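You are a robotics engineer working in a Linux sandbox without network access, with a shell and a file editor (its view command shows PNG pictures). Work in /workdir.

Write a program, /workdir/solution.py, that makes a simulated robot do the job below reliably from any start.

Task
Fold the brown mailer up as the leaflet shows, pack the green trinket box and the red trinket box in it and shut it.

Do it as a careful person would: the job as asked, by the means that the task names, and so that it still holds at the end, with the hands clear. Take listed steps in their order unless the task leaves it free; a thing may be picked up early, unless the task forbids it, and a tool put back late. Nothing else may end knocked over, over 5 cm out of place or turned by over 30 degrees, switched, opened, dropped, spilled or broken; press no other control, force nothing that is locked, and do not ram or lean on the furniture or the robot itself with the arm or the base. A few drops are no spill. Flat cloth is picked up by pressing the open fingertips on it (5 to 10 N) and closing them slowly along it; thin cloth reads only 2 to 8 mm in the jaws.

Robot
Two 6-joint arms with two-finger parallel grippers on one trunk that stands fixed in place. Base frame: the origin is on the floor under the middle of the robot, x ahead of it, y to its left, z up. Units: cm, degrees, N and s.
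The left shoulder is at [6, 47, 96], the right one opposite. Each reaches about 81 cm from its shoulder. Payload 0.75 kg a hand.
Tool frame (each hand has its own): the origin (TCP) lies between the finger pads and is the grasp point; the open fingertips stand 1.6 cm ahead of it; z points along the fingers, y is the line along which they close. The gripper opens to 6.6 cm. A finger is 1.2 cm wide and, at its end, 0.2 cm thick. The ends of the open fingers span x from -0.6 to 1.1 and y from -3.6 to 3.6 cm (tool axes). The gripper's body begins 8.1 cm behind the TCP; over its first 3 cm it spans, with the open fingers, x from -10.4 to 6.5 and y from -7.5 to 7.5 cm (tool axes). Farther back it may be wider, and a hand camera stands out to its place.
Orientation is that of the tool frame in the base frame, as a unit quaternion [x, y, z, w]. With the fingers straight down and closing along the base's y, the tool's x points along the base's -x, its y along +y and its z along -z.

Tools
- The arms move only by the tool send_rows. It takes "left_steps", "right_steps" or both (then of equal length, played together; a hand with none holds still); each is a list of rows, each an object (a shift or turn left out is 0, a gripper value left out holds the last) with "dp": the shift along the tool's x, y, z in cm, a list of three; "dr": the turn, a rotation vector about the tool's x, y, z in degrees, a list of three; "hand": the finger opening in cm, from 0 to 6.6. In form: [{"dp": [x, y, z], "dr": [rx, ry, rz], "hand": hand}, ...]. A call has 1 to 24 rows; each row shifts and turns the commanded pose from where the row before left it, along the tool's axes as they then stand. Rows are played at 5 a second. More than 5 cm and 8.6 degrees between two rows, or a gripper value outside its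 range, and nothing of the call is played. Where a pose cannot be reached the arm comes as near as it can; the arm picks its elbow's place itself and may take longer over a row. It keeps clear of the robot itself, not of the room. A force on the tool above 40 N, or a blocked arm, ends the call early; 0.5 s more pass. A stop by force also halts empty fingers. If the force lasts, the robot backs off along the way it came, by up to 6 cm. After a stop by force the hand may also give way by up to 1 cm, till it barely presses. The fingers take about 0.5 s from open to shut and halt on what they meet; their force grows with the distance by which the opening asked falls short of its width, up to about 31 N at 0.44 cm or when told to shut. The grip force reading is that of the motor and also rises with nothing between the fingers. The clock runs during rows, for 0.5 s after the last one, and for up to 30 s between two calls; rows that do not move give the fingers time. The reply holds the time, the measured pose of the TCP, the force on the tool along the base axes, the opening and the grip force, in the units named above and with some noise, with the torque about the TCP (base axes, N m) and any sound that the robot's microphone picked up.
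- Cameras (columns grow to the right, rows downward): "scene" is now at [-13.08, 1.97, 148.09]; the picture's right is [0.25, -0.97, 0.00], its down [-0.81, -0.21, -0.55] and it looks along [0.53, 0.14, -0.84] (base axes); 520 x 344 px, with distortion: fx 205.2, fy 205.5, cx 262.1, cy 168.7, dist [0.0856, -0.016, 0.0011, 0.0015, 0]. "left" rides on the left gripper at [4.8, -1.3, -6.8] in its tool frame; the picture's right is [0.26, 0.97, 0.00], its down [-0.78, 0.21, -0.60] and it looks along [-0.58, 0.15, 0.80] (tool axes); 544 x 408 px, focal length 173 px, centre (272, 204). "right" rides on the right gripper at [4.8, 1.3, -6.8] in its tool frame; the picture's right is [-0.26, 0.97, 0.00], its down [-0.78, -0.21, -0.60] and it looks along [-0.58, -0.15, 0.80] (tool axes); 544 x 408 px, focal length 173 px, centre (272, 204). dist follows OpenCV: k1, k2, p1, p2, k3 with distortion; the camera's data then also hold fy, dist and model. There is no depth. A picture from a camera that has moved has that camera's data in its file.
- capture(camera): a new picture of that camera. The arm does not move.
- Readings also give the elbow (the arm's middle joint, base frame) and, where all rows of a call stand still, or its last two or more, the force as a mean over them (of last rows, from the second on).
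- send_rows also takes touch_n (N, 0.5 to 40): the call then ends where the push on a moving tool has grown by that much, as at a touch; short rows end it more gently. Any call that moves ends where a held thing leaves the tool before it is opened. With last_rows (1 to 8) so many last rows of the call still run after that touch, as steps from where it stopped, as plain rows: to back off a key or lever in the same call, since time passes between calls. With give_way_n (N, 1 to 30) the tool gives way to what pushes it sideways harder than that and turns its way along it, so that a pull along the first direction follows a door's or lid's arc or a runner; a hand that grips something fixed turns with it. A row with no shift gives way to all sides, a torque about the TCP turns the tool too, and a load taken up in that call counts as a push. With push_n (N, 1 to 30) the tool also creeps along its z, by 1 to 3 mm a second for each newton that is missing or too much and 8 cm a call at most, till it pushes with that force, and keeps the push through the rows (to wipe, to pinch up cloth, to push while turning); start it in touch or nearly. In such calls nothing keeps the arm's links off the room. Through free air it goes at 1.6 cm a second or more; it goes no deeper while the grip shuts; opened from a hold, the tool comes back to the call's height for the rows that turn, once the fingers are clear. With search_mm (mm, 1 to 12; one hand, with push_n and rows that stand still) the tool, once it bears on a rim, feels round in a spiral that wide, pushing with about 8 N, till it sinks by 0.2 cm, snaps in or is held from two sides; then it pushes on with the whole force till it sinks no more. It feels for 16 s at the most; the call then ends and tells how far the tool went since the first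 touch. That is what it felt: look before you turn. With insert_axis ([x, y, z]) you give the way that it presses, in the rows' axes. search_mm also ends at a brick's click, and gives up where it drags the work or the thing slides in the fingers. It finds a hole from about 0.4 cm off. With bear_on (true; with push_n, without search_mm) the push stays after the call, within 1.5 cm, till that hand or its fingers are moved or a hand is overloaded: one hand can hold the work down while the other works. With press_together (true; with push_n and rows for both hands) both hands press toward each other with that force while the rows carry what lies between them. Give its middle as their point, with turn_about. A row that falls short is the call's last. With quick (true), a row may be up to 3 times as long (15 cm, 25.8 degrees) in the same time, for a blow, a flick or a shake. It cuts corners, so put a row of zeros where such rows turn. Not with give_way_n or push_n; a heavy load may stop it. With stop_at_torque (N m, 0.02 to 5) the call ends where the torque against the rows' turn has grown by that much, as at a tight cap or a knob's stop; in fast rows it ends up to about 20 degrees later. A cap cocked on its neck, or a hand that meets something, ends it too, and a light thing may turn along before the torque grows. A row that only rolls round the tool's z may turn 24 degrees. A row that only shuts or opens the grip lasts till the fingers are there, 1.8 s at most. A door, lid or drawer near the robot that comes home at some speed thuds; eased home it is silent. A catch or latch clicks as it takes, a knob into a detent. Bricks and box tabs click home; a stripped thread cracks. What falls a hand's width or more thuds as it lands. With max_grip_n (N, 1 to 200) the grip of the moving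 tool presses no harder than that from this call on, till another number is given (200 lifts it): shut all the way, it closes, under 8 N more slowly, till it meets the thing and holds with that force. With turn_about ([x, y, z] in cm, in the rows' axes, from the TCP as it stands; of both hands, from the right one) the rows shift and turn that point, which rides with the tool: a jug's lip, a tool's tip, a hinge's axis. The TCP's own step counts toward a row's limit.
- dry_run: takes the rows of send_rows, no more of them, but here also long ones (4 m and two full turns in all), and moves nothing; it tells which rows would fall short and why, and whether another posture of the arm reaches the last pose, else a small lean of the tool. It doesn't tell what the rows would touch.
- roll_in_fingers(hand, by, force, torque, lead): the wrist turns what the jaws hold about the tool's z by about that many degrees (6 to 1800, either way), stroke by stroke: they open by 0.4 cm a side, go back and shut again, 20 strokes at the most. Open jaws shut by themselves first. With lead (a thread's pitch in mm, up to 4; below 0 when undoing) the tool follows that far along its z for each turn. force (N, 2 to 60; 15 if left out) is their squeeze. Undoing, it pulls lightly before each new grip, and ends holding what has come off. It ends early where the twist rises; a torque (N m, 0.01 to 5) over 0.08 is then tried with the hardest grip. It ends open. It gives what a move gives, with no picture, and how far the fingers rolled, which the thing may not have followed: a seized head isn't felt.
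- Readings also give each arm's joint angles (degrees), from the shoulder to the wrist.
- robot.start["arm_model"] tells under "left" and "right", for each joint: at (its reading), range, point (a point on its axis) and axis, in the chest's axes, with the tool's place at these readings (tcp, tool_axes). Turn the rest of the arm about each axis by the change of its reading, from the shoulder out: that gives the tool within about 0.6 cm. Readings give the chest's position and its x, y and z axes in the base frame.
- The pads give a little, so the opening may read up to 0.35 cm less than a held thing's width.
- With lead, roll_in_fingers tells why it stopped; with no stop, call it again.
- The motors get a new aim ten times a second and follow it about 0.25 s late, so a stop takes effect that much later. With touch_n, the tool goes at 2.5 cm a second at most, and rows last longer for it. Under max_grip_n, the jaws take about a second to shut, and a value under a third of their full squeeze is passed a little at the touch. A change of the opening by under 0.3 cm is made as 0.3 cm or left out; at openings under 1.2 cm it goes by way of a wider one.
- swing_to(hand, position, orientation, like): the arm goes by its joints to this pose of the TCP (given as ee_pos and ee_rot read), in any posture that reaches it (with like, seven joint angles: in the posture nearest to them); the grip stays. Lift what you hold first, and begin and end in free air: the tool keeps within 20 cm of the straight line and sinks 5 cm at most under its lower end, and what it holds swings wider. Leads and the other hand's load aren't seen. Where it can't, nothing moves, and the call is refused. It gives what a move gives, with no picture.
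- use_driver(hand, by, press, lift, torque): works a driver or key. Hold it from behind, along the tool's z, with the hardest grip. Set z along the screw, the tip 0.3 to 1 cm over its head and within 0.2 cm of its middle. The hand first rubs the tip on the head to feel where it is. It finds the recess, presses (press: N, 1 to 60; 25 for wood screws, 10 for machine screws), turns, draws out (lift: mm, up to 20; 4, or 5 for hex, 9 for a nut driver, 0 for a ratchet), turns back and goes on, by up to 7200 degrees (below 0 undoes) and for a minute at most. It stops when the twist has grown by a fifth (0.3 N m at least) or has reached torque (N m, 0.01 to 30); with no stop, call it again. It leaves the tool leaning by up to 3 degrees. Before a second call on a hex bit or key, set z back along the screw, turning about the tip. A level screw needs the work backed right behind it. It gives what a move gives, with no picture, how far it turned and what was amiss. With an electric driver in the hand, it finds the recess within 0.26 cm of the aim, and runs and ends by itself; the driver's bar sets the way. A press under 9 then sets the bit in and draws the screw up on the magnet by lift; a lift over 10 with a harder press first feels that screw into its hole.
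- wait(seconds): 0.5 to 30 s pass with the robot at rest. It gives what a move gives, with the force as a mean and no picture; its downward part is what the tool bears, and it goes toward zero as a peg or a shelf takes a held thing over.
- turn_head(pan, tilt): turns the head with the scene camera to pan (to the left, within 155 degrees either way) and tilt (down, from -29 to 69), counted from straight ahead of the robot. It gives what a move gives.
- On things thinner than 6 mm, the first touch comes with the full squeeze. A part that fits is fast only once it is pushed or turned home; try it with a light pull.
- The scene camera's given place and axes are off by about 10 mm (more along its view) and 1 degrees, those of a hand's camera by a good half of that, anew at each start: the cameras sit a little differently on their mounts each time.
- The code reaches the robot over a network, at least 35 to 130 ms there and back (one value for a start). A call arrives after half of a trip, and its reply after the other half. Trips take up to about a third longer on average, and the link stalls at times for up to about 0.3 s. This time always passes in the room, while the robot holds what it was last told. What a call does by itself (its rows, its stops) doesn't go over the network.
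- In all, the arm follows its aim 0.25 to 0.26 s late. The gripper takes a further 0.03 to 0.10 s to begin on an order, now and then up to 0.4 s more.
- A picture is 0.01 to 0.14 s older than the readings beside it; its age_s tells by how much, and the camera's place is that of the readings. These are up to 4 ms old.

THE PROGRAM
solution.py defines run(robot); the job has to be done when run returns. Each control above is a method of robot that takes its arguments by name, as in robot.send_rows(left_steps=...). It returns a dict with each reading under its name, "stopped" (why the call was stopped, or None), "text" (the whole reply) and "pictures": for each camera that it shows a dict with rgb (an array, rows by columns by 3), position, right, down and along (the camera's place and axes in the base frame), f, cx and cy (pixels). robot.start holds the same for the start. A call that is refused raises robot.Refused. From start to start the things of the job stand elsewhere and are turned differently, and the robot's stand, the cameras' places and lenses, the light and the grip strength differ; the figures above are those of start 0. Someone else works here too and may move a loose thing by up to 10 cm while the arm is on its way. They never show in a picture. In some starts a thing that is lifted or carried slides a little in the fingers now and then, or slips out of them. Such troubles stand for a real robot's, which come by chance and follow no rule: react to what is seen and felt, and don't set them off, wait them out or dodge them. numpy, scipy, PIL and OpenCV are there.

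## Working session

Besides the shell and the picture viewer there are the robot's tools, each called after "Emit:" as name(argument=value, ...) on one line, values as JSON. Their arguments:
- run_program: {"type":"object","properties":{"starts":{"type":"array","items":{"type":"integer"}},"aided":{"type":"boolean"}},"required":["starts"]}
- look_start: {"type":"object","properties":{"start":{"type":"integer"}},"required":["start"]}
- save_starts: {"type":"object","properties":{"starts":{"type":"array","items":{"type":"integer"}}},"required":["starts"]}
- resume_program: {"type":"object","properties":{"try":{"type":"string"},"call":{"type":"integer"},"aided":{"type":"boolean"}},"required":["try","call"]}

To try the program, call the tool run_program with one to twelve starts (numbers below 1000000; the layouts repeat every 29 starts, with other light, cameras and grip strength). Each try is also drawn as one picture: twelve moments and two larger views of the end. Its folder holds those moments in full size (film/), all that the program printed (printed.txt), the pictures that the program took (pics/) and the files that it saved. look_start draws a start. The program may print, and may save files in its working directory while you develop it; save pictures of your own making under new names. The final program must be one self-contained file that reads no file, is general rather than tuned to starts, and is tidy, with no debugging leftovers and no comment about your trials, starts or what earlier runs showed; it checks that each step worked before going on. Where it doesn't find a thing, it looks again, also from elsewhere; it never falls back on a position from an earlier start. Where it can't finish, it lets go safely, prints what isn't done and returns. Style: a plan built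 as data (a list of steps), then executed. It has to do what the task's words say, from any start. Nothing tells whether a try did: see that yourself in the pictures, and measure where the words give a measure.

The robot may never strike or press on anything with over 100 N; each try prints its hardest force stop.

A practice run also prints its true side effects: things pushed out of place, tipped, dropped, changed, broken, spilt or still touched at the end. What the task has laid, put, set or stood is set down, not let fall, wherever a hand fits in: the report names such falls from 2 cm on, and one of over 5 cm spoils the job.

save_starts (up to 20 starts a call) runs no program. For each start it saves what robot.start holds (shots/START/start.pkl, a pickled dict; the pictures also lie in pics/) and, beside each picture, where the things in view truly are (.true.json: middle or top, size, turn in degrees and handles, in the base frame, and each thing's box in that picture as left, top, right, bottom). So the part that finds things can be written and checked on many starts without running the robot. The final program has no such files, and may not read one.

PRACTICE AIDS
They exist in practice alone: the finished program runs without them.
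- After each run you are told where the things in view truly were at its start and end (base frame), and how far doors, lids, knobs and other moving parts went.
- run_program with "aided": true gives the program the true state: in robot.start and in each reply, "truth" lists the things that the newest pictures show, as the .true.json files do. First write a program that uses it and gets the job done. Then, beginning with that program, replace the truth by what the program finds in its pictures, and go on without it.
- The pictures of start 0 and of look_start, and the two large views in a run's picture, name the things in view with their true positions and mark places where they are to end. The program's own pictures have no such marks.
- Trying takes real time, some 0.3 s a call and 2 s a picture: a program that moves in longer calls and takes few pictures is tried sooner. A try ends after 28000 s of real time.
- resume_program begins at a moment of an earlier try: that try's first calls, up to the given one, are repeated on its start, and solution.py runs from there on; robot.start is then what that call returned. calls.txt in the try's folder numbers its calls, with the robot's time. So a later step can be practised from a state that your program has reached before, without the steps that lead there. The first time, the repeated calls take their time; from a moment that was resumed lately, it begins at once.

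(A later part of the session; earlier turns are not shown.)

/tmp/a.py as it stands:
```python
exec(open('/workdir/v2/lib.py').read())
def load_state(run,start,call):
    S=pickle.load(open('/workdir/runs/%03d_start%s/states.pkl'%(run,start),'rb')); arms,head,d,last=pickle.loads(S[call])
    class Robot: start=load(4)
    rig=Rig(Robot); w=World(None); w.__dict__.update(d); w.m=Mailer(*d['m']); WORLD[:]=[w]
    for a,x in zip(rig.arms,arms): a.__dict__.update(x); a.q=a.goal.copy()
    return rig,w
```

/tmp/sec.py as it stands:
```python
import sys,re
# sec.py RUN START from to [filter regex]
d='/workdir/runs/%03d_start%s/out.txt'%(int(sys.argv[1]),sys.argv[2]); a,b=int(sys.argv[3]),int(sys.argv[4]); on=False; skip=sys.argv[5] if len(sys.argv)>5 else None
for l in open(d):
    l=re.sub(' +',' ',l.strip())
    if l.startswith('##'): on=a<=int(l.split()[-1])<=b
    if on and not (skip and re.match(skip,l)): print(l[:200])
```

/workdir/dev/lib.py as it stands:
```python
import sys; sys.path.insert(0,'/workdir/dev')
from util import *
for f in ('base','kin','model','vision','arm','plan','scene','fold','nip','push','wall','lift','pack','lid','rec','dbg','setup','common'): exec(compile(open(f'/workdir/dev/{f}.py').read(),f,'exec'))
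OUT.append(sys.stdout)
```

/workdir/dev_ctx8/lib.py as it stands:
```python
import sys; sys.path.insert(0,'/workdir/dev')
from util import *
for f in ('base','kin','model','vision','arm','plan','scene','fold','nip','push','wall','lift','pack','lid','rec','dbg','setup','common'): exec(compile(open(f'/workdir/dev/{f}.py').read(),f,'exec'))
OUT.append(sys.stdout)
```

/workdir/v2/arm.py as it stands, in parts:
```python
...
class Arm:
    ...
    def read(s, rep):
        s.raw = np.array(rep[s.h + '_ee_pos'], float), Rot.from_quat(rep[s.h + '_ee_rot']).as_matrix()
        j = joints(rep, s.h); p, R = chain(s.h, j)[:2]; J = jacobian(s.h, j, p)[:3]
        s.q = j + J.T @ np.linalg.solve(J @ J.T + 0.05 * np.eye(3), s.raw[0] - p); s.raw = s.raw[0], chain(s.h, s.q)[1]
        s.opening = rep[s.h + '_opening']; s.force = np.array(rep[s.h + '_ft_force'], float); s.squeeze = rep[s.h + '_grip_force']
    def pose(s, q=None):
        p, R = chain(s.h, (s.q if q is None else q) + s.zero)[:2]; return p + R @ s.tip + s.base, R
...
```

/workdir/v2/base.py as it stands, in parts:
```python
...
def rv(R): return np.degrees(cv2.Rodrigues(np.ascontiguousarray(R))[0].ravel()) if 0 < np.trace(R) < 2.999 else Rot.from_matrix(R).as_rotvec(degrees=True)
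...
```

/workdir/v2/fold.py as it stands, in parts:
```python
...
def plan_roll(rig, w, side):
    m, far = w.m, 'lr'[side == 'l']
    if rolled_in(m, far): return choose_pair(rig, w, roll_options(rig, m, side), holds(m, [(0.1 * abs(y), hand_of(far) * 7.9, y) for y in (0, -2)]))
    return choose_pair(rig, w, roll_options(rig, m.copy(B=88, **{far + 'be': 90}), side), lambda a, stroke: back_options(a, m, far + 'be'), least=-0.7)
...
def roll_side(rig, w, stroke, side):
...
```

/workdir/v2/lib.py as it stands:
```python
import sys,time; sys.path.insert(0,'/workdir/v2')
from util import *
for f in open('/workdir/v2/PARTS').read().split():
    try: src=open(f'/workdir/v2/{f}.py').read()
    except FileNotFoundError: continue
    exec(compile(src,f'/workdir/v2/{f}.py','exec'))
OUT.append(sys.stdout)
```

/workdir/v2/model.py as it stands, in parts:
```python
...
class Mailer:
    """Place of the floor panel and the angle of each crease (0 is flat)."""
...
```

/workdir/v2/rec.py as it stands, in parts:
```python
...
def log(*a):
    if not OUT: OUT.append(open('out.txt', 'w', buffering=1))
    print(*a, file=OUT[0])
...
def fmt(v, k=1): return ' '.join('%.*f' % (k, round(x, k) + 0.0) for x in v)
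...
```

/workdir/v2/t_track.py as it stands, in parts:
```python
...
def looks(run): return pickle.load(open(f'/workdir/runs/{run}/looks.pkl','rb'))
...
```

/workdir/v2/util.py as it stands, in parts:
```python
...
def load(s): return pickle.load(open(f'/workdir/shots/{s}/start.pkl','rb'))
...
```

```bash
cd /workdir; cat > /tmp/x1.py <<'E'
exec(open('/tmp/a.py').read())
rig,w=load_state(61,3,979)
L=pickle.load(open('/workdir/runs/061_start3/log.pkl','rb'))
for i in list(range(1000,1009))+list(range(1023,1034)):
    rep,d=L[i]; out=[]
    if 'left_ft_force' not in rep: continue
    for a in rig.arms:
        q,g=d[a.h]; (p,R),(pg,Rg)=a.pose(q),a.pose(g); out+=[a.h[0],'dp',fmt(p-pg),'dw',fmt(rv(R@Rg.T)),'F',fmt(rep[a.h+'_ft_force'],0),'M',fmt(rep[a.h+'_moment'],1),'|']
    print(i,*out,rep['chest position'],[k for k in rep if 'reach' in k or 'stop' in k[1:] or 'note' in k])
E
python3 /tmp/x1.py; cat runs/061_start3/printed.txt | head
```

```text
1000 l dp -0.3 0.1 -0.1 dw -0.7 1.0 0.4 F -4 12 9 M 0.4 0.1 -0.1 | r dp 0.1 0.0 0.0 dw -0.2 0.1 -0.5 F -2 -2 18 M 0.0 0.1 0.0 | [-0.04, 0.02, 96.0] []
1001 l dp -0.1 0.1 0.1 dw -1.0 0.8 0.4 F -3 10 11 M 0.4 0.1 0.0 | r dp 0.1 0.0 0.0 dw -0.3 0.1 -0.6 F 0 -3 15 M 0.1 -0.1 -0.1 | [-0.04, 0.02, 96.0] []
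1002 l dp 0.0 0.2 -0.2 dw -1.4 0.9 0.5 F -4 9 8 M 0.1 0.0 0.0 | r dp 0.1 0.0 0.0 dw -0.1 0.3 -0.4 F -1 -2 17 M 0.0 0.0 -0.1 | [-0.04, 0.01, 96.0] []
1003 l dp -0.1 0.0 -0.2 dw -1.8 1.3 0.4 F 1 -2 0 M 0.0 0.0 0.0 | r dp 0.0 0.0 0.0 dw 0.0 0.4 -0.5 F -1 -2 4 M 0.1 -0.1 0.0 | [-0.02, 0.01, 96.0] []
1004 l dp 2.7 0.6 0.9 dw -2.9 -1.1 2.4 F -2 5 -4 M 0.0 0.0 -0.1 | r dp -1.4 0.5 -0.1 dw -0.9 1.2 0.3 F 8 -8 20 M 0.0 -0.2 -0.1 | [-0.02, 0.01, 96.0] []
1005 l dp 2.9 0.5 1.8 dw -3.7 -1.7 2.5 F 0 0 0 M 0.1 0.0 0.0 | r dp -1.7 0.4 0.0 dw -1.2 1.6 0.8 F -1 0 3 M 0.0 -0.1 0.0 | [-0.02, 0.01, 96.0] []
1006 l dp 2.9 0.4 1.8 dw -3.5 -1.9 2.7 F -1 9 -1 M 0.1 -0.1 -0.1 | r dp -1.6 0.4 -0.1 dw -1.1 1.6 0.7 F 2 -8 22 M -0.1 -0.1 0.0 | [-0.03, 0.01, 96.0] []
1007 l dp 2.4 0.0 2.0 dw -4.1 -1.7 1.8 F 0 3 -5 M 0.1 0.0 -0.2 | r dp -1.8 0.4 -0.1 dw -1.0 1.6 0.8 F 2 -9 22 M 0.0 -0.1 0.0 | [-0.03, -0.0, 96.0] []
1008 l dp 2.4 0.0 2.0 dw -3.9 -2.0 1.6 F -2 5 -1 M 0.1 0.0 -0.3 | r dp -1.8 0.4 -0.1 dw -1.0 1.6 0.8 F 2 -7 21 M 0.0 0.0 0.0 | [-0.03, -0.0, 96.0] []
1023 l dp 2.6 0.6 1.2 dw -3.4 -1.3 2.0 F -2 8 2 M 0.1 -0.2 -0.3 | r dp -2.0 0.9 -0.1 dw -0.7 1.5 1.1 F 3 -4 18 M 0.0 -0.1 0.0 | [-0.02, 0.01, 96.0] []
1024 l dp 2.6 0.6 1.4 dw -2.9 -1.1 1.9 F -4 8 -2 M 0.3 -0.2 -0.3 | r dp -2.0 0.9 -0.1 dw -0.7 1.5 1.1 F 4 -4 16 M 0.0 -0.1 0.0 | [-0.02, 0.02, 96.0] []
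1025 l dp 0.6 -0.2 0.3 dw -1.8 -0.1 -0.5 F -4 1 -6 M 0.6 0.0 -0.5 | r dp -2.0 0.9 -0.1 dw -0.7 1.6 1.1 F 4 -5 17 M 0.0 -0.1 -0.1 | [-0.03, 0.01, 96.0] []
1026 l dp 2.2 -0.3 1.5 dw -4.1 -1.6 1.5 F 2 -2 -2 M 0.1 0.0 -0.1 | r dp -2.0 0.9 -0.1 dw -0.6 1.6 1.1 F 2 -4 17 M 0.0 -0.1 0.0 | [-0.02, 0.01, 96.0] []
1027 l dp 2.3 0.0 2.9 dw -5.4 -2.9 2.0 F 0 -1 -2 M -0.1 0.0 0.1 | r dp -2.1 1.0 -0.1 dw -0.6 1.6 1.1 F 4 -3 17 M 0.1 -0.1 0.0 | [-0.02, 0.01, 96.0] []
1028 l dp 2.3 0.0 3.0 dw -5.5 -2.9 2.0 F 0 -1 -2 M -0.1 0.0 0.0 | r dp -3.8 1.4 -0.7 dw -1.4 2.5 2.7 F 0 1 -2 M 0.0 0.0 0.1 | [-0.01, 0.01, 96.0] []
1029 l dp 2.4 0.0 3.2 dw -5.6 -3.2 2.0 F 0 -1 -1 M -0.1 0.0 0.0 | r dp -4.5 2.3 -2.0 dw -1.0 11.5 -12.6 F 3 5 -1 M 0.0 -0.1 0.0 | [-0.01, 0.01, 96.0] []
1030 l dp 2.4 0.0 3.2 dw -5.6 -3.2 2.0 F 2 -2 -2 M 0.0 0.0 0.1 | r dp -4.1 2.2 -0.5 dw -0.8 2.9 3.7 F 3 4 0 M 0.0 0.1 0.0 | [-0.01, 0.01, 96.0] []
1031 l dp 2.4 0.0 3.2 dw -5.6 -3.2 2.0 F 0 -1 -1 M -0.1 0.0 0.0 | r dp -0.9 0.6 -0.2 dw 0.0 0.5 1.0 F 5 5 0 M 0.0 0.1 0.0 | [-0.01, 0.01, 96.0] []
1032 l dp 2.1 0.1 3.6 dw -5.5 -3.8 2.2 F 3 -2 0 M 0.0 -0.1 -0.1 | r dp -0.9 0.5 -0.2 dw 0.0 0.5 1.0 F 3 4 -1 M 0.0 0.1 0.0 | [-0.01, 0.01, 96.0] []
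1033 l dp 0.7 0.2 0.9 dw -1.2 -0.8 0.7 F 0 1 0 M 0.0 0.0 0.0 | r dp -0.9 0.5 -0.2 dw 0.0 0.5 1.0 F 3 3 -1 M 0.0 0.1 -0.1 | [-0.01, 0.01, 96.0] []
```

```bash
cd /workdir; cat v2/track.py | sed -n '1,200p'; cat v2/lib.py
```

```text
def box_corners(centre, axes, half): return centre + (half * np.array(list(itertools.product((-1, 1), repeat=3)))) @ axes.T
def blank_out(w, v):
    """Take no note of where the view shows a packed trinket box."""
    boxes = hull_mask(v, [box_corners(centre, axes, half + 0.4) for centre, axes, half in map(w.things.get, w.packed)])
    v.kind[..., 1:] *= 1 - boxes[..., None] * (w.m['L'] < 68)
def weigh_pixels(w, v):
    """What each pixel adds (in square cm) where the model covers it: less if it shows no card, more if it does and the table should lie behind."""
    point, normal = w.edge; angles = np.radians(np.arange(0, 360, 6)); ring = w.m.pos + 34 * np.c_[np.cos(angles), np.sin(angles), 0 * angles]
    ring -= np.minimum((ring - point) @ normal - 1, 0)[:, None] * normal; ahead = v.axes[:, 2]; level = ahead * [1, 1, 0]
    ring -= np.minimum((ring - v.eye) @ ahead - 4, 0)[:, None] * level / max(level @ level, 0.05)
    table = hull_mask(v, [ring]) & ~hull_mask(v, [box_corners(centre, axes, half + 0.8) for name, (centre, axes, half) in w.things.items() if name != 'platform' and name not in w.packed])
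    v.worth = (v.kind[..., 0] * table - v.kind[..., 1]) * np.float32((w.m.pos - v.eye) @ ahead / v.f[0]) ** 2
def agreement(m, views):
    """How well the mailer's area and contour match the views."""
    total, polygons = 0.0, corners(m)
    for v in views:
        _, u, n, behind = outline(v, m.frames()); trust = 1.0 if v.arm else 0.4
        total += trust * 0.7 * cv2.sumElems(v.worth * draw([v.project(P) for P in polygons], v.worth.shape))[0]
        if len(u):
            known = sample(v.kind, u + 2.5 * n)[:, :2].sum(1); known = np.where(behind, known, sample(v.kind, u - 2.5 * n)[:, :2].sum(1) * sample(v.kind, u + 2.5 * n)[:, 1] + sample(v.kind, u + 2.5 * n)[:, 0] * 0.5)
            total += trust * (edge_scores(v, u, n, behind, 2)[0].max(1) - 0.35 * np.minimum(known, 1)).sum()
    return total
RANGES = {'F': (0, 110, 5), 'B': (0, 94, 2), 'L': (0, 98, 2.5), 'T': (0, 125, 6), 'e': (-54, 94, 6), 'w': (-6, 94, 6), 'o': (0, 92, 4), 't': (0, 100, 6), 'i': (0, 180, 6)}
def scan(m, name, views, likely):
    """The mailer with the angle of one crease, or the curl of a side flap, that matches the views best. likely: the angles expected, the likeliest first."""
    if name[-1] == 'o' and len(likely) > 1:
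        flap = lambda outer, rolled: levelled(m.copy(**{name: outer, name[0] + 't': rolled, name[0] + 'i': 0}))
        shapes = [flap(90, 180)] + [flap(outer, rolled) for outer in range(0, 73, 9) for rolled in range(0, 45 + 3 * outer // 2, 15)]
    else: shapes = [m.copy(**{name: angle}) for angle in np.arange(*RANGES[name[-1]]) if len(likely) > 1 or abs(angle - m[name]) < 30]
    shapes = [m] + [shape for shape in shapes if corners(shape)[IDX[name]][:, 2].min() > TABLE_Z - 0.3]
    return max(shapes, key=lambda shape: agreement(shape, views) - min(abs(shape[name] - angle) + 8 * i for i, angle in enumerate(likely)) / 6)
def held_fast(m):
    """The creases that keep their angle because a side wall is rolled in, or the lid tucked in."""
    sides = [side for side in 'lr' if m[side + 'o'] > 75]
    return [side + part for side in sides for part in ('o', 't', 'i', 'fe', 'be')] + ['F'] * bool(sides) + ['lw', 'rw'] * int(m['L'] > 68)
def play_of(m):
    """How far each crease may have gone by itself: one that is still flat hardly moves."""
    return {**{name: 2.5 if m[name] else 0.6 for name in NAMES}, **dict.fromkeys(held_fast(m), 0.01)}
def levelled(m):
    """The mailer standing level, with no crease bent the wrong way, those that are nearly flat quite so, and those that are held fast square."""
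    angles = np.clip(m.ang, *np.transpose([(0, 0)] + [RANGES[name[-1]][:2] for name in NAMES[1:]])); m = Mailer(m.pos, Rz(m.yaw), angles * (abs(angles) > 2.5))
    for side in 'lr':
        rolled = m[side + 't'] + m[side + 'i']; m[side + 't'] = min(0.82 * rolled, 20 + 0.45 * rolled); m[side + 'i'] = rolled - m[side + 't']
    return m.copy(**dict.fromkeys(held_fast(m), 90))
def refit(m, views, doubt):
    """The mailer's place by the panels that have stayed as they were, then the angles of the others, then all together."""
    loose = LINEAGE[:, [IDX[name] for name in doubt if len(doubt[name]) > 1]].any(1)
    for v in views: v.eye, v.axes = v.eye0, v.axes0
    m = fit(m, views, play_of(m), (14, 9, 6, 4), (1.5, 5.0), skip=loose)[0]
    for name in sorted(doubt, key=lambda name: (name[-1] != 'o', IDX[name])):
        if name[-1] == 'o' or name not in held_fast(m): m = scan(m, name, views, doubt[name][::-1] if name[-1] not in 'ti' else (m[name],))
    for ear in ('lfe', 'lbe', 'rfe', 'rbe'):
        if m[ear] > 55 and ear not in (*doubt, *held_fast(m)): m = scan(m, ear, views, (m[ear],))
    spread = {**play_of(m), **{name: 2.0 if name[-1] == 'i' else 6.0 for name in doubt if name not in held_fast(m)}}
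    m = levelled(fit(m, views, spread, (5, 3, 3))[0])
    return agreement(m, views), mismatch(m, views), m, [(v.eye, v.axes) for v in views]
def mismatch(m, views):
    """The area (square cm) at which the mailer and the hands' views disagree."""
    wrong = 0.0
    for v in views:
        inside = draw([v.project(P) for P in corners(m)], v.worth.shape); rim = around(inside, 2) | around(1 - inside, 2)
        wrong += float((np.maximum(v.worth * (1 - 2.0 * inside), 0) * (1 - rim)).sum())
    return wrong
def track(w, views, doubt):
    """Fit the mailer to the views; if it doesn't match, search farther and doubt more. Returns whether it matches. doubt: {crease: (angle before, angle expected)}."""
    for v in views: weigh_pixels(w, v)
    found = [refit(w.m, views, doubt)]; unsure = {side + 'o': (50, 90) for side in 'lr' if rolled_in(w.m, side)}
    for start in (w.m, w.m.copy(**{name: angles[0] for name, angles in doubt.items()})):
        if found[-1][1] < 45: break
        m = find_mailer(views, find_mailer(views, start, 14, range(-60, 61, 6))[1], 3, range(-6, 7, 2))[1]
        found.append(refit(m, views, {**{name: (m[name],) for name in NAMES[1:]}, **unsure, **doubt}))
    _, wrong, w.m, cameras = max(found, key=lambda fitted: fitted[0] - 15 * (fitted is not found[0]))
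    for v, camera in zip(views, cameras): v.eye, v.axes = camera
    if wrong > 25 or len(found) > 1: log('    mis', [int(mismatch(w.m, [v])) for v in views], len(found))
    return wrong < 110
import sys,time; sys.path.insert(0,'/workdir/v2')
from util import *
for f in open('/workdir/v2/PARTS').read().split():
    try: src=open(f'/workdir/v2/{f}.py').read()
    except FileNotFoundError: continue
    exec(compile(src,f'/workdir/v2/{f}.py','exec'))
OUT.append(sys.stdout)
```

```bash
cd /workdir; cat > /tmp/x2.py <<'E'
exec(open('/tmp/a.py').read())
rig,w=load_state(61,3,979)
L=pickle.load(open('/workdir/runs/061_start3/log.pkl','rb')); K=pickle.load(open('/workdir/runs/061_start3/looks.pkl','rb'))
calls=[l.split()[-1] for l in open('/workdir/runs/061_start3/calls.txt')]
N=[979]
for a in rig.arms: a.read(L[979][0] if 'left_ee_pos' in L[979][0] else L[976][0])
class Fake:
    def send_rows(s,**kw):
        N[0]+=1
        if N[0]>=1001:
            print(N[0],calls[N[0]-1],{k:(len(v),fmt(np.sum([r['dp'] for r in v],0)),fmt(np.sum([r['dr'] for r in v],0))) for k,v in kw.items() if 'steps' in k},[fmt(a.cmd[0]) for a in rig.arms],[fmt(a.load) for a in rig.arms])
        if N[0]>1008: raise SystemExit
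        return dict(L[N[0]][0],text='')
rig.robot=Fake()
def skip():
    while calls[N[0]] !='send_rows': N[0]+=1
def check_still(rig,w): skip()
def glance(rig,w):
    skip(); k=min([k for k in K if k['kind']=='glance'],key=lambda k:abs(k['call']-N[0])); w.m=Mailer(*k['got'])
DETAIL=False; trace=lambda *a:None
st=plan_roll(rig,w,'l'); roll_side(rig,w,st,'l')
E
python3 /tmp/x2.py 2>&1 | cut -c1-330
```

```text
  plan left cost 0.9 gap 0.84 z[0.3 0.0 -0.9] x[0.0 1.0 0.0] 
1001 send_rows {'left_steps': (2, '-0.1 -0.5 0.9', '0.1 -0.1 0.1'), 'right_steps': (2, '0.2 -0.2 0.0', '0.1 0.1 -0.2')} ['38.5 7.0 82.6', '31.3 -5.6 78.3'] ['2.6 -4.0 -0.1 9.6 0.8 0.0', '-1.6 2.4 -18.0 0.0 0.0 0.0']
1002 send_rows {'left_steps': (1, '-0.1 -0.3 0.7', '4.6 -0.4 0.0'), 'right_steps': (1, '0.1 -0.1 0.0', '0.1 0.0 -0.1')} ['38.5 6.9 81.8', '31.1 -5.6 78.3'] ['3.3 -4.1 -2.1 10.0 0.8 0.0', '-2.0 2.5 -18.0 0.0 0.0 0.0']
1003 send_rows {'left_steps': (1, '-0.1 -0.5 0.7', '3.6 -0.2 0.2'), 'right_steps': (1, '0.0 0.0 0.0', '0.0 0.0 0.0')} ['38.5 7.1 80.9', '31.1 -5.5 78.3'] ['3.5 -4.2 -2.8 9.9 0.8 0.0', '-2.1 2.5 -18.0 0.0 0.0 0.0']
STOP stopped in row 1 (left hand): the held thing left the tool; the commanded pose i []
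1004 send_rows {'left_steps': (2, '3.1 1.9 -2.6', '-4.1 4.3 -1.1'), 'right_steps': (2, '1.6 -5.6 2.3', '5.1 -2.3 -3.7')} ['38.5 7.1 80.9', '31.1 -5.5 78.3'] ['3.5 -4.2 -2.8 9.9 0.8 0.0', '-2.1 2.5 -18.0 0.0 0.0 0.0']
1005 send_rows {'left_steps': (2, '-1.3 -0.3 0.8', '3.2 -1.2 0.8'), 'right_steps': (2, '-0.7 1.0 -0.1', '-0.6 -0.2 0.9')} ['37.2 7.0 79.9', '32.2 -6.1 78.4'] ['-1.9 -2.2 -3.2 6.3 0.5 0.0', '1.1 1.3 -18.0 0.0 0.0 0.0']
STOP stopped in row 2 (left hand): the held thing left the tool; the commanded pose i []
1006 send_rows {'left_steps': (1, '-1.2 1.8 -0.3', '-1.5 -0.1 1.2'), 'right_steps': (1, '0.3 -3.0 2.3', '2.9 -1.7 -1.7')} ['37.2 7.0 79.9', '32.2 -6.1 78.4'] ['-1.9 -2.2 -3.2 6.3 0.5 0.0', '1.1 1.3 -18.0 0.0 0.0 0.0']
1007 send_rows {'left_steps': (2, '1.3 -0.2 -3.3', '2.5 1.4 -0.6')} ['38.2 8.1 83.2', '32.2 -6.1 78.4'] ['0.0 0.0 0.0 0.0 0.0 0.0', '1.1 1.3 -18.0 0.0 0.0 0.0']
1008 send_rows {'left_steps': (2, '-0.5 -0.8 1.3', '1.6 -1.1 0.0')} ['37.7 8.6 81.7', '32.2 -6.1 78.4'] ['0.0 0.0 0.0 0.0 0.0 0.0', '1.1 1.3 -18.0 0.0 0.0 0.0']
1009 send_rows {'left_steps': (4, '0.8 -0.1 -1.1', '-8.7 1.2 -0.5')} ['38.4 9.0 82.8', '32.2 -6.1 78.4'] ['0.0 0.0 -2.0 0.0 0.0 0.0', '1.1 1.3 -18.0 0.0 0.0 0.0']
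```

```bash
cd /workdir; cat /tmp/pr.py; python3 /tmp/pr.py 061 'front wall off' | cut -c1-260
```

```text
import sys,re,glob
for d in sorted(glob.glob('/workdir/runs/%s*'%sys.argv[1])):
    on=False
    print('---',d[-12:])
    for l in open(d+'/out.txt'):
        l=re.sub(' +',' ',l.strip())
        if l.startswith('##'): on=sys.argv[2] in l; row=[]
        if not on: continue
        if l.startswith('plan'): pl=' '.join(l.split()[1:2]+l.split()[6:12])
        if l.startswith('close'): last=l
        if l.startswith('land'): land=re.search(r'e\[.*?\]',l)[0]
        if re.match('pry|more',l): row.append(re.sub(r'^\w+ \w+ \[.*?\] ','',l))
        if l.startswith('TROUBLE'): row.append(l[:30])
        if l.startswith('=>') and row: print(pl,land,'|',re.sub(r'^close','',last)[:75] if 'last' in dir() else '','||',' ; '.join(row)[:130],l.split('|')[0]); row=[]
--- s/061_start1
right z[-0.1 0.2 -1.0] x[-1.0 0.0 0.1] e[-1 0 2] |  -0.04 5.6 r128 [2.0 -8.8 0.5] e[0 -3 0] F[5 -14 4] o4.3 g6 || TROUBLE a pose is out of reach => 
right z[0.0 0.2 -1.0] x[-1.0 0.0 0.0] e[0 -1 2] |  0.00 6.5 r198 [2.2 -8.7 0.4] e[1 -1 0] F[1 -18 1] o4.4 g8 || e[2 2 4] F[6 -15 5] o4.0 g4 F=52 |40.9 11.3 -72 => F=22 
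--- /061_start12
right z[0.0 0.2 -1.0] x[-1.0 0.0 0.0] e[-1 2 4] |  -0.09 3.5 r132 [2.3 -8.6 0.5] e[4 -3 -1] F[1 -20 1] o4.7 g8 || e[34 23 1] F[5 -7 1] o3.1 g0 F=7 |41.7 10.8 -64 => F=7 
right z[0.0 0.2 -1.0] x[-1.0 0.0 0.0] e[-1 1 3] |  0.01 3.8 r169 [2.2 -8.6 0.5] e[3 -2 0] F[1 -19 0] o4.3 g7 || e[11 4 -2] F[4 -13 0] o2.4 g2 F=64 => F=30 
--- /061_start14
right z[0.0 0.2 -1.0] x[-1.0 0.0 0.0] e[-1 -1 2] |  0.02 3.5 r126 [2.3 -8.7 0.5] e[2 -2 1] F[2 -20 2] o4.2 g8 |40.3 10.2 -76 || e[33 34 -1] F[5 -4 0] o2.6 g0 F=10 => F=10 
right z[0.0 0.2 -1.0] x[-1.0 0.0 0.0] e[-1 1 2] |  -0.04 4.4 r161 [2.3 -8.4 0.4] e[3 0 0] F[3 -19 2] o4.6 g8 || TROUBLE stopped in row 11 (lef => F=29 
--- /061_start17
right z[0.0 0.2 -1.0] x[1.0 0.0 0.0] e[-1 1 3] |  -0.05 3.5 r129 [2.1 -8.4 0.5] e[1 0 0] F[2 -18 1] o4.9 g7 || e[2 -4 -5] F[6 -18 4] o4.9 g5 F=37 ; e[2 5 2] F[2 -10 3] o4.1 g4 F=56 => F=26 
--- s/061_start2
right z[0.0 0.2 -1.0] x[-1.0 0.0 0.0] e[-1 1 2] |  -0.01 5.6 r128 [2.1 -8.7 0.4] e[1 -3 1] F[3 -20 1] o4.5 g8 || e[28 26 -6] F[3 -2 -1] o2.8 g0 |37.4 8.1 -71 ; e[24 24 -3] F[-1 2 -3] o1.3 g0 => 
right z[0.0 0.2 -1.0] x[-1.0 0.0 0.0] e[0 2 2] |  -0.04 3.5 r169 [2.4 -8.5 0.4] e[3 -2 0] F[0 -16 0] o4.9 g8 || e[4 -12 -14] F[4 -16 -1] o4.9 g6 B=2 F=18 |37.4 8.1 -71 t2 ; e[30 30 -1] F[-2 4 -2] o2.9 g0 B=0 F=5 |37.4 8.1 -70 => F=5 
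right z[0.0 0.2 -1.0] x[-1.0 0.0 0.0] e[0 1 2] |  0.01 4.0 r206 [2.4 -8.5 0.5] e[3 -1 1] F[3 -21 1] o4.7 g8 |37.4 8.1 -70 || e[11 9 -3] F[1 -8 0] o3.6 g2 F=63 => F=30 
--- /061_start20
right z[0.0 0.2 -1.0] x[1.0 0.0 0.0] e[0 0 3] |  0.02 5.8 r130 [2.2 -8.6 0.5] e[1 -1 0] F[0 -12 5] o4.5 g5 || TROUBLE a pose is out of reach => 
right z[0.0 0.2 -1.0] x[1.0 0.0 0.0] e[-1 0 3] |  -0.01 3.7 r167 [2.1 -8.6 0.5] e[1 -1 0] F[-3 -10 4] o4.4 g5 || TROUBLE a pose is out of reach => 
right z[0.0 0.2 -1.0] x[-1.0 0.0 0.0] e[0 1 3] |  -0.04 3.5 r228 [2.1 -8.5 0.5] e[0 -1 0] F[8 -24 2] o4.8 g8 || TROUBLE stopped in row 4 (left => 
right z[0.0 0.0 -1.0] x[-0.3 -1.0 0.0] e[0 1 3] |  -0.04 3.5 r228 [2.1 -8.5 0.5] e[0 -1 0] F[8 -24 2] o4.8 g8 || TROUBLE a pose is out of reach => 
right z[0.0 0.0 -1.0] x[-0.3 -1.0 0.0] e[0 1 3] |  -0.04 3.5 r228 [2.1 -8.5 0.5] e[0 -1 0] F[8 -24 2] o4.8 g8 || TROUBLE a pose is out of reach => 
right z[0.0 0.0 -1.0] x[-0.3 -1.0 0.0] e[0 1 3] |  -0.04 3.5 r228 [2.1 -8.5 0.5] e[0 -1 0] F[8 -24 2] o4.8 g8 || TROUBLE a pose is out of reach => 
right z[0.0 0.0 -1.0] x[-0.3 -1.0 0.0] e[0 1 3] |  -0.04 3.5 r228 [2.1 -8.5 0.5] e[0 -1 0] F[8 -24 2] o4.8 g8 || TROUBLE a pose is out of reach => 
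right z[0.0 0.0 -1.0] x[-0.3 -1.0 0.0] e[0 1 3] |  -0.04 3.5 r228 [2.1 -8.5 0.5] e[0 -1 0] F[8 -24 2] o4.8 g8 || TROUBLE a pose is out of reach => 
right z[0.0 0.0 -1.0] x[-0.3 -1.0 0.0] e[0 1 3] |  -0.04 3.5 r228 [2.1 -8.5 0.5] e[0 -1 0] F[8 -24 2] o4.8 g8 || TROUBLE a pose is out of reach => 
right z[0.0 0.0 -1.0] x[-0.3 -1.0 0.0] e[0 1 3] |  -0.04 3.5 r228 [2.1 -8.5 0.5] e[0 -1 0] F[8 -24 2] o4.8 g8 || TROUBLE a pose is out of reach => 
right z[0.0 0.0 -1.0] x[-0.3 -1.0 0.0] e[0 1 3] |  -0.04 3.5 r228 [2.1 -8.5 0.5] e[0 -1 0] F[8 -24 2] o4.8 g8 || TROUBLE a pose is out of reach => 
right z[0.0 0.0 -1.0] x[-0.3 -1.0 0.0] e[0 1 3] |  -0.04 3.5 r228 [2.1 -8.5 0.5] e[0 -1 0] F[8 -24 2] o4.8 g8 || TROUBLE a pose is out of reach => 
right z[0.0 0.0 -1.0] x[-0.3 -1.0 0.0] e[0 1 3] |  -0.04 3.5 r228 [2.1 -8.5 0.5] e[0 -1 0] F[8 -24 2] o4.8 g8 || TROUBLE a pose is out of reach => 
right z[0.0 0.0 -1.0] x[-0.3 -1.0 0.0] e[0 1 3] |  -0.04 3.5 r228 [2.1 -8.5 0.5] e[0 -1 0] F[8 -24 2] o4.8 g8 || TROUBLE a pose is out of reach => 
right z[0.0 0.0 -1.0] x[-0.3 -1.0 0.0] e[0 1 3] |  -0.04 3.5 r228 [2.1 -8.5 0.5] e[0 -1 0] F[8 -24 2] o4.8 g8 || TROUBLE a pose is out of reach => 
right z[0.0 0.0 -1.0] x[-0.3 -1.0 0.0] e[0 1 3] |  -0.04 3.5 r228 [2.1 -8.5 0.5] e[0 -1 0] F[8 -24 2] o4.8 g8 || TROUBLE a pose is out of reach => 
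right z[0.0 0.0 -1.0] x[-0.3 -1.0 0.0] e[0 1 3] |  -0.04 3.5 r228 [2.1 -8.5 0.5] e[0 -1 0] F[8 -24 2] o4.8 g8 || TROUBLE a pose is out of reach => 
right z[0.0 0.0 -1.0] x[-0.3 -1.0 0.0] e[0 1 3] |  -0.04 3.5 r228 [2.1 -8.5 0.5] e[0 -1 0] F[8 -24 2] o4.8 g8 || TROUBLE a pose is out of reach => 
right z[0.0 0.0 -1.0] x[-0.3 -1.0 0.0] e[0 1 3] |  -0.04 3.5 r228 [2.1 -8.5 0.5] e[0 -1 0] F[8 -24 2] o4.8 g8 || TROUBLE a pose is out of reach => 
right z[0.0 0.0 -1.0] x[-0.3 -1.0 0.0] e[0 1 3] |  -0.04 3.5 r228 [2.1 -8.5 0.5] e[0 -1 0] F[8 -24 2] o4.8 g8 || TROUBLE a pose is out of reach => 
--- /061_start23
right z[0.0 0.2 -1.0] x[1.0 0.0 0.0] e[0 2 2] |  -0.04 3.5 r132 [2.1 -8.4 0.5] e[1 -1 0] F[1 -13 3] o5.2 g5 || TROUBLE a pose is out of reach => 
right z[0.0 0.2 -1.0] x[-1.0 0.0 0.0] e[0 0 2] |  -0.01 6.0 r195 [2.3 -8.6 0.4] e[2 -1 0] F[3 -19 3] o4.7 g7 || e[27 26 1] F[-1 1 1] o1.5 g0 F=11 => F=11 
right z[0.0 0.2 -1.0] x[1.0 0.0 0.0] e[0 -2 2] |  0.05 6.4 r235 [2.5 -8.6 0.5] e[4 0 1] F[0 -15 3] o4.2 g7 || TROUBLE stopped in row 10 (lef => F=26 
--- /061_start26
right z[0.0 0.2 -1.0] x[-1.0 0.0 0.0] e[-1 1 2] |  -0.02 4.8 r132 [2.0 -8.5 0.5] e[0 -1 0] F[1 -18 3] o5.0 g7 || e[0 -4 -3] F[7 -17 3] o4.8 g5 F=40 => F=15 
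--- s/061_start3
right z[0.0 0.2 -1.0] x[1.0 0.0 0.0] e[-1 1 3] |  0.04 4.8 r125 [2.2 -8.4 0.6] e[1 0 1] F[0 -11 3] o4.7 g5 || TROUBLE a pose is out of reach => 
right z[0.0 0.2 -1.0] x[1.0 0.0 0.0] e[0 1 3] |  0.06 6.1 r164 [2.3 -8.5 0.6] e[2 -1 1] F[-1 -10 6] o4.5 g5 || TROUBLE a pose is out of reach => 
right z[0.0 0.2 -1.0] x[1.0 0.0 0.0] e[-2 1 3] |  0.05 6.3 r199 [2.1 -8.5 0.6] e[1 0 1] F[-3 -9 7] o4.5 g5 || TROUBLE a pose is out of reach => 
right z[0.0 0.2 -1.0] x[1.0 0.0 0.0] e[-1 1 3] |  0.03 3.9 r236 [2.0 -8.5 0.6] e[0 -1 1] F[2 -12 0] o4.6 g4 || TROUBLE a pose is out of reach => 
right z[0.0 0.2 -1.0] x[1.0 0.0 0.0] e[-1 1 3] |  0.05 5.4 r276 [2.1 -8.5 0.6] e[1 -1 1] F[-2 -9 5] o4.6 g5 || TROUBLE a pose is out of reach => 
right z[0.0 0.2 -1.0] x[1.0 0.0 0.0] e[0 1 3] |  0.01 3.5 r313 [2.1 -8.6 0.5] e[1 -2 1] F[-3 -9 6] o4.4 g6 || TROUBLE a pose is out of reach => 
right z[0.0 0.2 -1.0] x[-1.0 0.0 0.0] e[1 1 2] |  0.08 4.6 r433 [2.3 -8.5 0.6] e[1 -1 1] F[1 -19 3] o4.6 g8 |40.1 9.1 -82 || e[2 -10 -9] F[9 -18 3] o4.1 g7 F=31 ; e[30 39 -1] F[0 1 -1] o2.2 g0 F=20 => F=20 
--- s/061_start8
right z[0.0 0.2 -1.0] x[-1.0 0.0 0.0] e[0 0 2] |  0.02 3.5 r129 [2.3 -8.4 0.5] e[1 1 1] F[-2 -16 4] o4.6 g8 || e[3 -6 -8] F[6 -17 2] o4.5 g5 F=33 ; e[30 30 -2] F[-1 1 -1] o3.1 g0 F=11 => F=11 
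```

```bash
cd /workdir; python3 /tmp/sec.py 061 3 102 140 | cut -c1-200; python3 /tmp/sec.py 061 20 202 202 | cut -c1-200 | head -16;  python3 /tmp/sec.py 061 14 136 136 | cut -c1-200 | head -16
```

```text
## lift the front wall off the table 102
here 3.2
plan right cost 2.9 gap 0.45 z[0.0 0.2 -1.0] x[1.0 0.0 0.0] hold [0.0 4.0 0.3] z[0.0 -0.2 -1.0]
hold l111 [0.0 4.0 0.5] e[0 0 0] F[7 4 24] o0.0 g17
glance | fit 0.0 -0.1 -0.1 [56, 191, 159]
plan right cost 2.3 gap 0.44 z[0.0 0.2 -1.0] x[1.0 0.0 0.0]
land r119 [2.0 -8.4 0.7] e[-1 1 3] F[-1 0 7] o6.0 g0
close 0.05 3.5 r121 [2.2 -8.3 0.6] e[2 1 0] F[0 -3 1] o5.1 g2
close 0.05 4.1 r122 [2.2 -8.4 0.6] e[2 0 1] F[1 -6 4] o4.8 g3
close 0.03 4.7 r123 [2.2 -8.4 0.6] e[2 0 1] F[2 -4 4] o4.8 g2
close 0.02 4.8 r124 [2.2 -8.4 0.6] e[2 0 1] F[3 -7 4] o4.8 g2
close 0.04 4.8 r125 [2.2 -8.4 0.6] e[1 0 1] F[0 -11 3] o4.7 g5
STOP ['row 1 (row 1: the arm would meet the other arm; short by 0.6 cm and 1.0 degrees)']
TROUBLE a pose is out of reach
mis [40, 3, 2] 3
=> |38.9 7.9 -75 | fit -0.1 0.0 0.0 [249, 230, 204]
## lift the front wall off the table 137
here 2.9
plan right cost 2.9 gap 0.45 z[0.0 0.2 -1.0] x[1.0 0.0 0.0] hold [0.0 4.0 0.3] z[0.0 -0.2 -1.0]
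hold l148 [0.0 3.9 0.6] e[0 0 0] F[7 4 22] o0.0 g17
glance | fit 0.0 0.0 0.0 [53, 194, 165]
plan right cost 2.3 gap 0.44 z[0.0 0.2 -1.0] x[1.0 0.0 0.0]
land r158 [2.1 -8.4 0.6] e[0 1 3] F[5 -3 6] o6.0 g0
close 0.08 3.5 r160 [2.4 -8.3 0.6] e[2 2 1] F[4 -5 2] o5.1 g1
close 0.09 4.7 r161 [2.4 -8.4 0.6] e[2 1 1] F[1 -4 3] o4.9 g2
close -0.00 6.1 r162 [2.4 -8.4 0.5] e[2 1 1] F[-1 -2 6] o4.9 g1
close -0.00 6.1 r163 [2.4 -8.4 0.5] e[2 1 1] F[-2 -2 6] o4.9 g1
close 0.06 6.1 r164 [2.3 -8.5 0.6] e[2 -1 1] F[-1 -10 6] o4.5 g5
STOP ['row 1 (row 1: the arm would meet the other arm; short by 0.5 cm and 0.0 degrees)']
TROUBLE a pose is out of reach
=> |38.9 7.8 -75 | fit 0.1 0.0 0.0 [206, 223, 161]
## lift the front wall off the table 202
here 3.3
plan right cost 2.8 gap 0.47 z[0.0 0.2 -1.0] x[-1.0 0.0 0.0] hold [0.0 4.0 0.4] z[0.1 -0.2 -1.0]
hold l209 [0.0 4.2 0.5] e[0 0 0] F[2 1 23] o0.0 g20
glance | fit 0.0 0.0 -0.1 [5, 207, 165]
plan right cost 2.3 gap 0.47 z[0.0 0.2 -1.0] x[-1.0 0.0 0.0]
land r221 [2.1 -8.4 0.7] e[0 1 3] F[5 -4 7] o6.0 g0
close -0.01 3.5 r223 [2.1 -8.3 0.6] e[0 0 0] F[-2 -2 1] o5.2 g2
close -0.02 3.5 r224 [2.1 -8.3 0.6] e[0 1 0] F[-1 -2 5] o5.2 g1
close -0.02 3.5 r225 [2.1 -8.3 0.6] e[0 1 0] F[-1 -3 4] o5.2 g2
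close 0.01 3.5 r226 [2.1 -8.3 0.6] e[0 1 1] F[5 -9 0] o5.1 g2
close -0.01 3.5 r227 [2.1 -8.5 0.5] e[0 -1 0] F[3 -15 2] o4.8 g5
close -0.04 3.5 r228 [2.1 -8.5 0.5] e[0 -1 0] F[8 -24 2] o4.8 g8
STOP stopped in row 4 (left hand): the force on the tool passed its limit at 40 N (th []
TROUBLE stopped in row 4 (left hand): the force on the tool passed its limit at 40 N (the readings are from after the stop); the commanded pose is now the measured one
STOP ["row 1 (row 1: the arm would meet the robot's body; short by 0.5 cm and 0.0 degrees)"]
## lift the front wall off the table 136
plan right cost 2.9 gap 0.45 z[0.0 0.2 -1.0] x[-1.0 0.0 0.0] hold [0.0 4.0 0.3] z[0.0 -0.2 -1.0]
hold l145 [-0.2 4.1 0.4] e[0 0 0] F[5 4 23] o0.0 g26
glance | fit 0.0 0.0 0.0 [41, 195, 131]
plan right cost 2.3 gap 0.45 z[0.0 0.2 -1.0] x[-1.0 0.0 0.0]
land r154 [2.0 -8.4 0.6] e[-1 1 2] F[2 -2 7] o6.0 g0
close 0.05 3.5 r156 [2.2 -8.3 0.6] e[3 1 0] F[3 -4 2] o5.1 g1
close 0.05 4.0 r157 [2.2 -8.3 0.6] e[3 2 1] F[3 -5 1] o5.1 g1
close 0.03 4.4 r158 [2.2 -8.2 0.6] e[3 2 1] F[1 -4 3] o5.1 g2
close -0.04 4.4 r159 [2.2 -8.4 0.4] e[3 0 0] F[2 -7 4] o4.7 g2
close -0.03 4.4 r160 [2.3 -8.5 0.4] e[3 -1 0] F[6 -17 2] o4.5 g5
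close -0.04 4.4 r161 [2.3 -8.4 0.4] e[3 0 0] F[3 -19 2] o4.6 g8
STOP stopped in row 11 (left hand): the force on the tool passed its limit at 40 N (t []
TROUBLE stopped in row 11 (left hand): the force on the tool passed its limit at 40 N (the readings are from after the stop); the commanded pose is now the measured one
=> F=29 |41.3 10.7 -77 | fit 0.1 0.0 0.0 [231, 257, 146]
```

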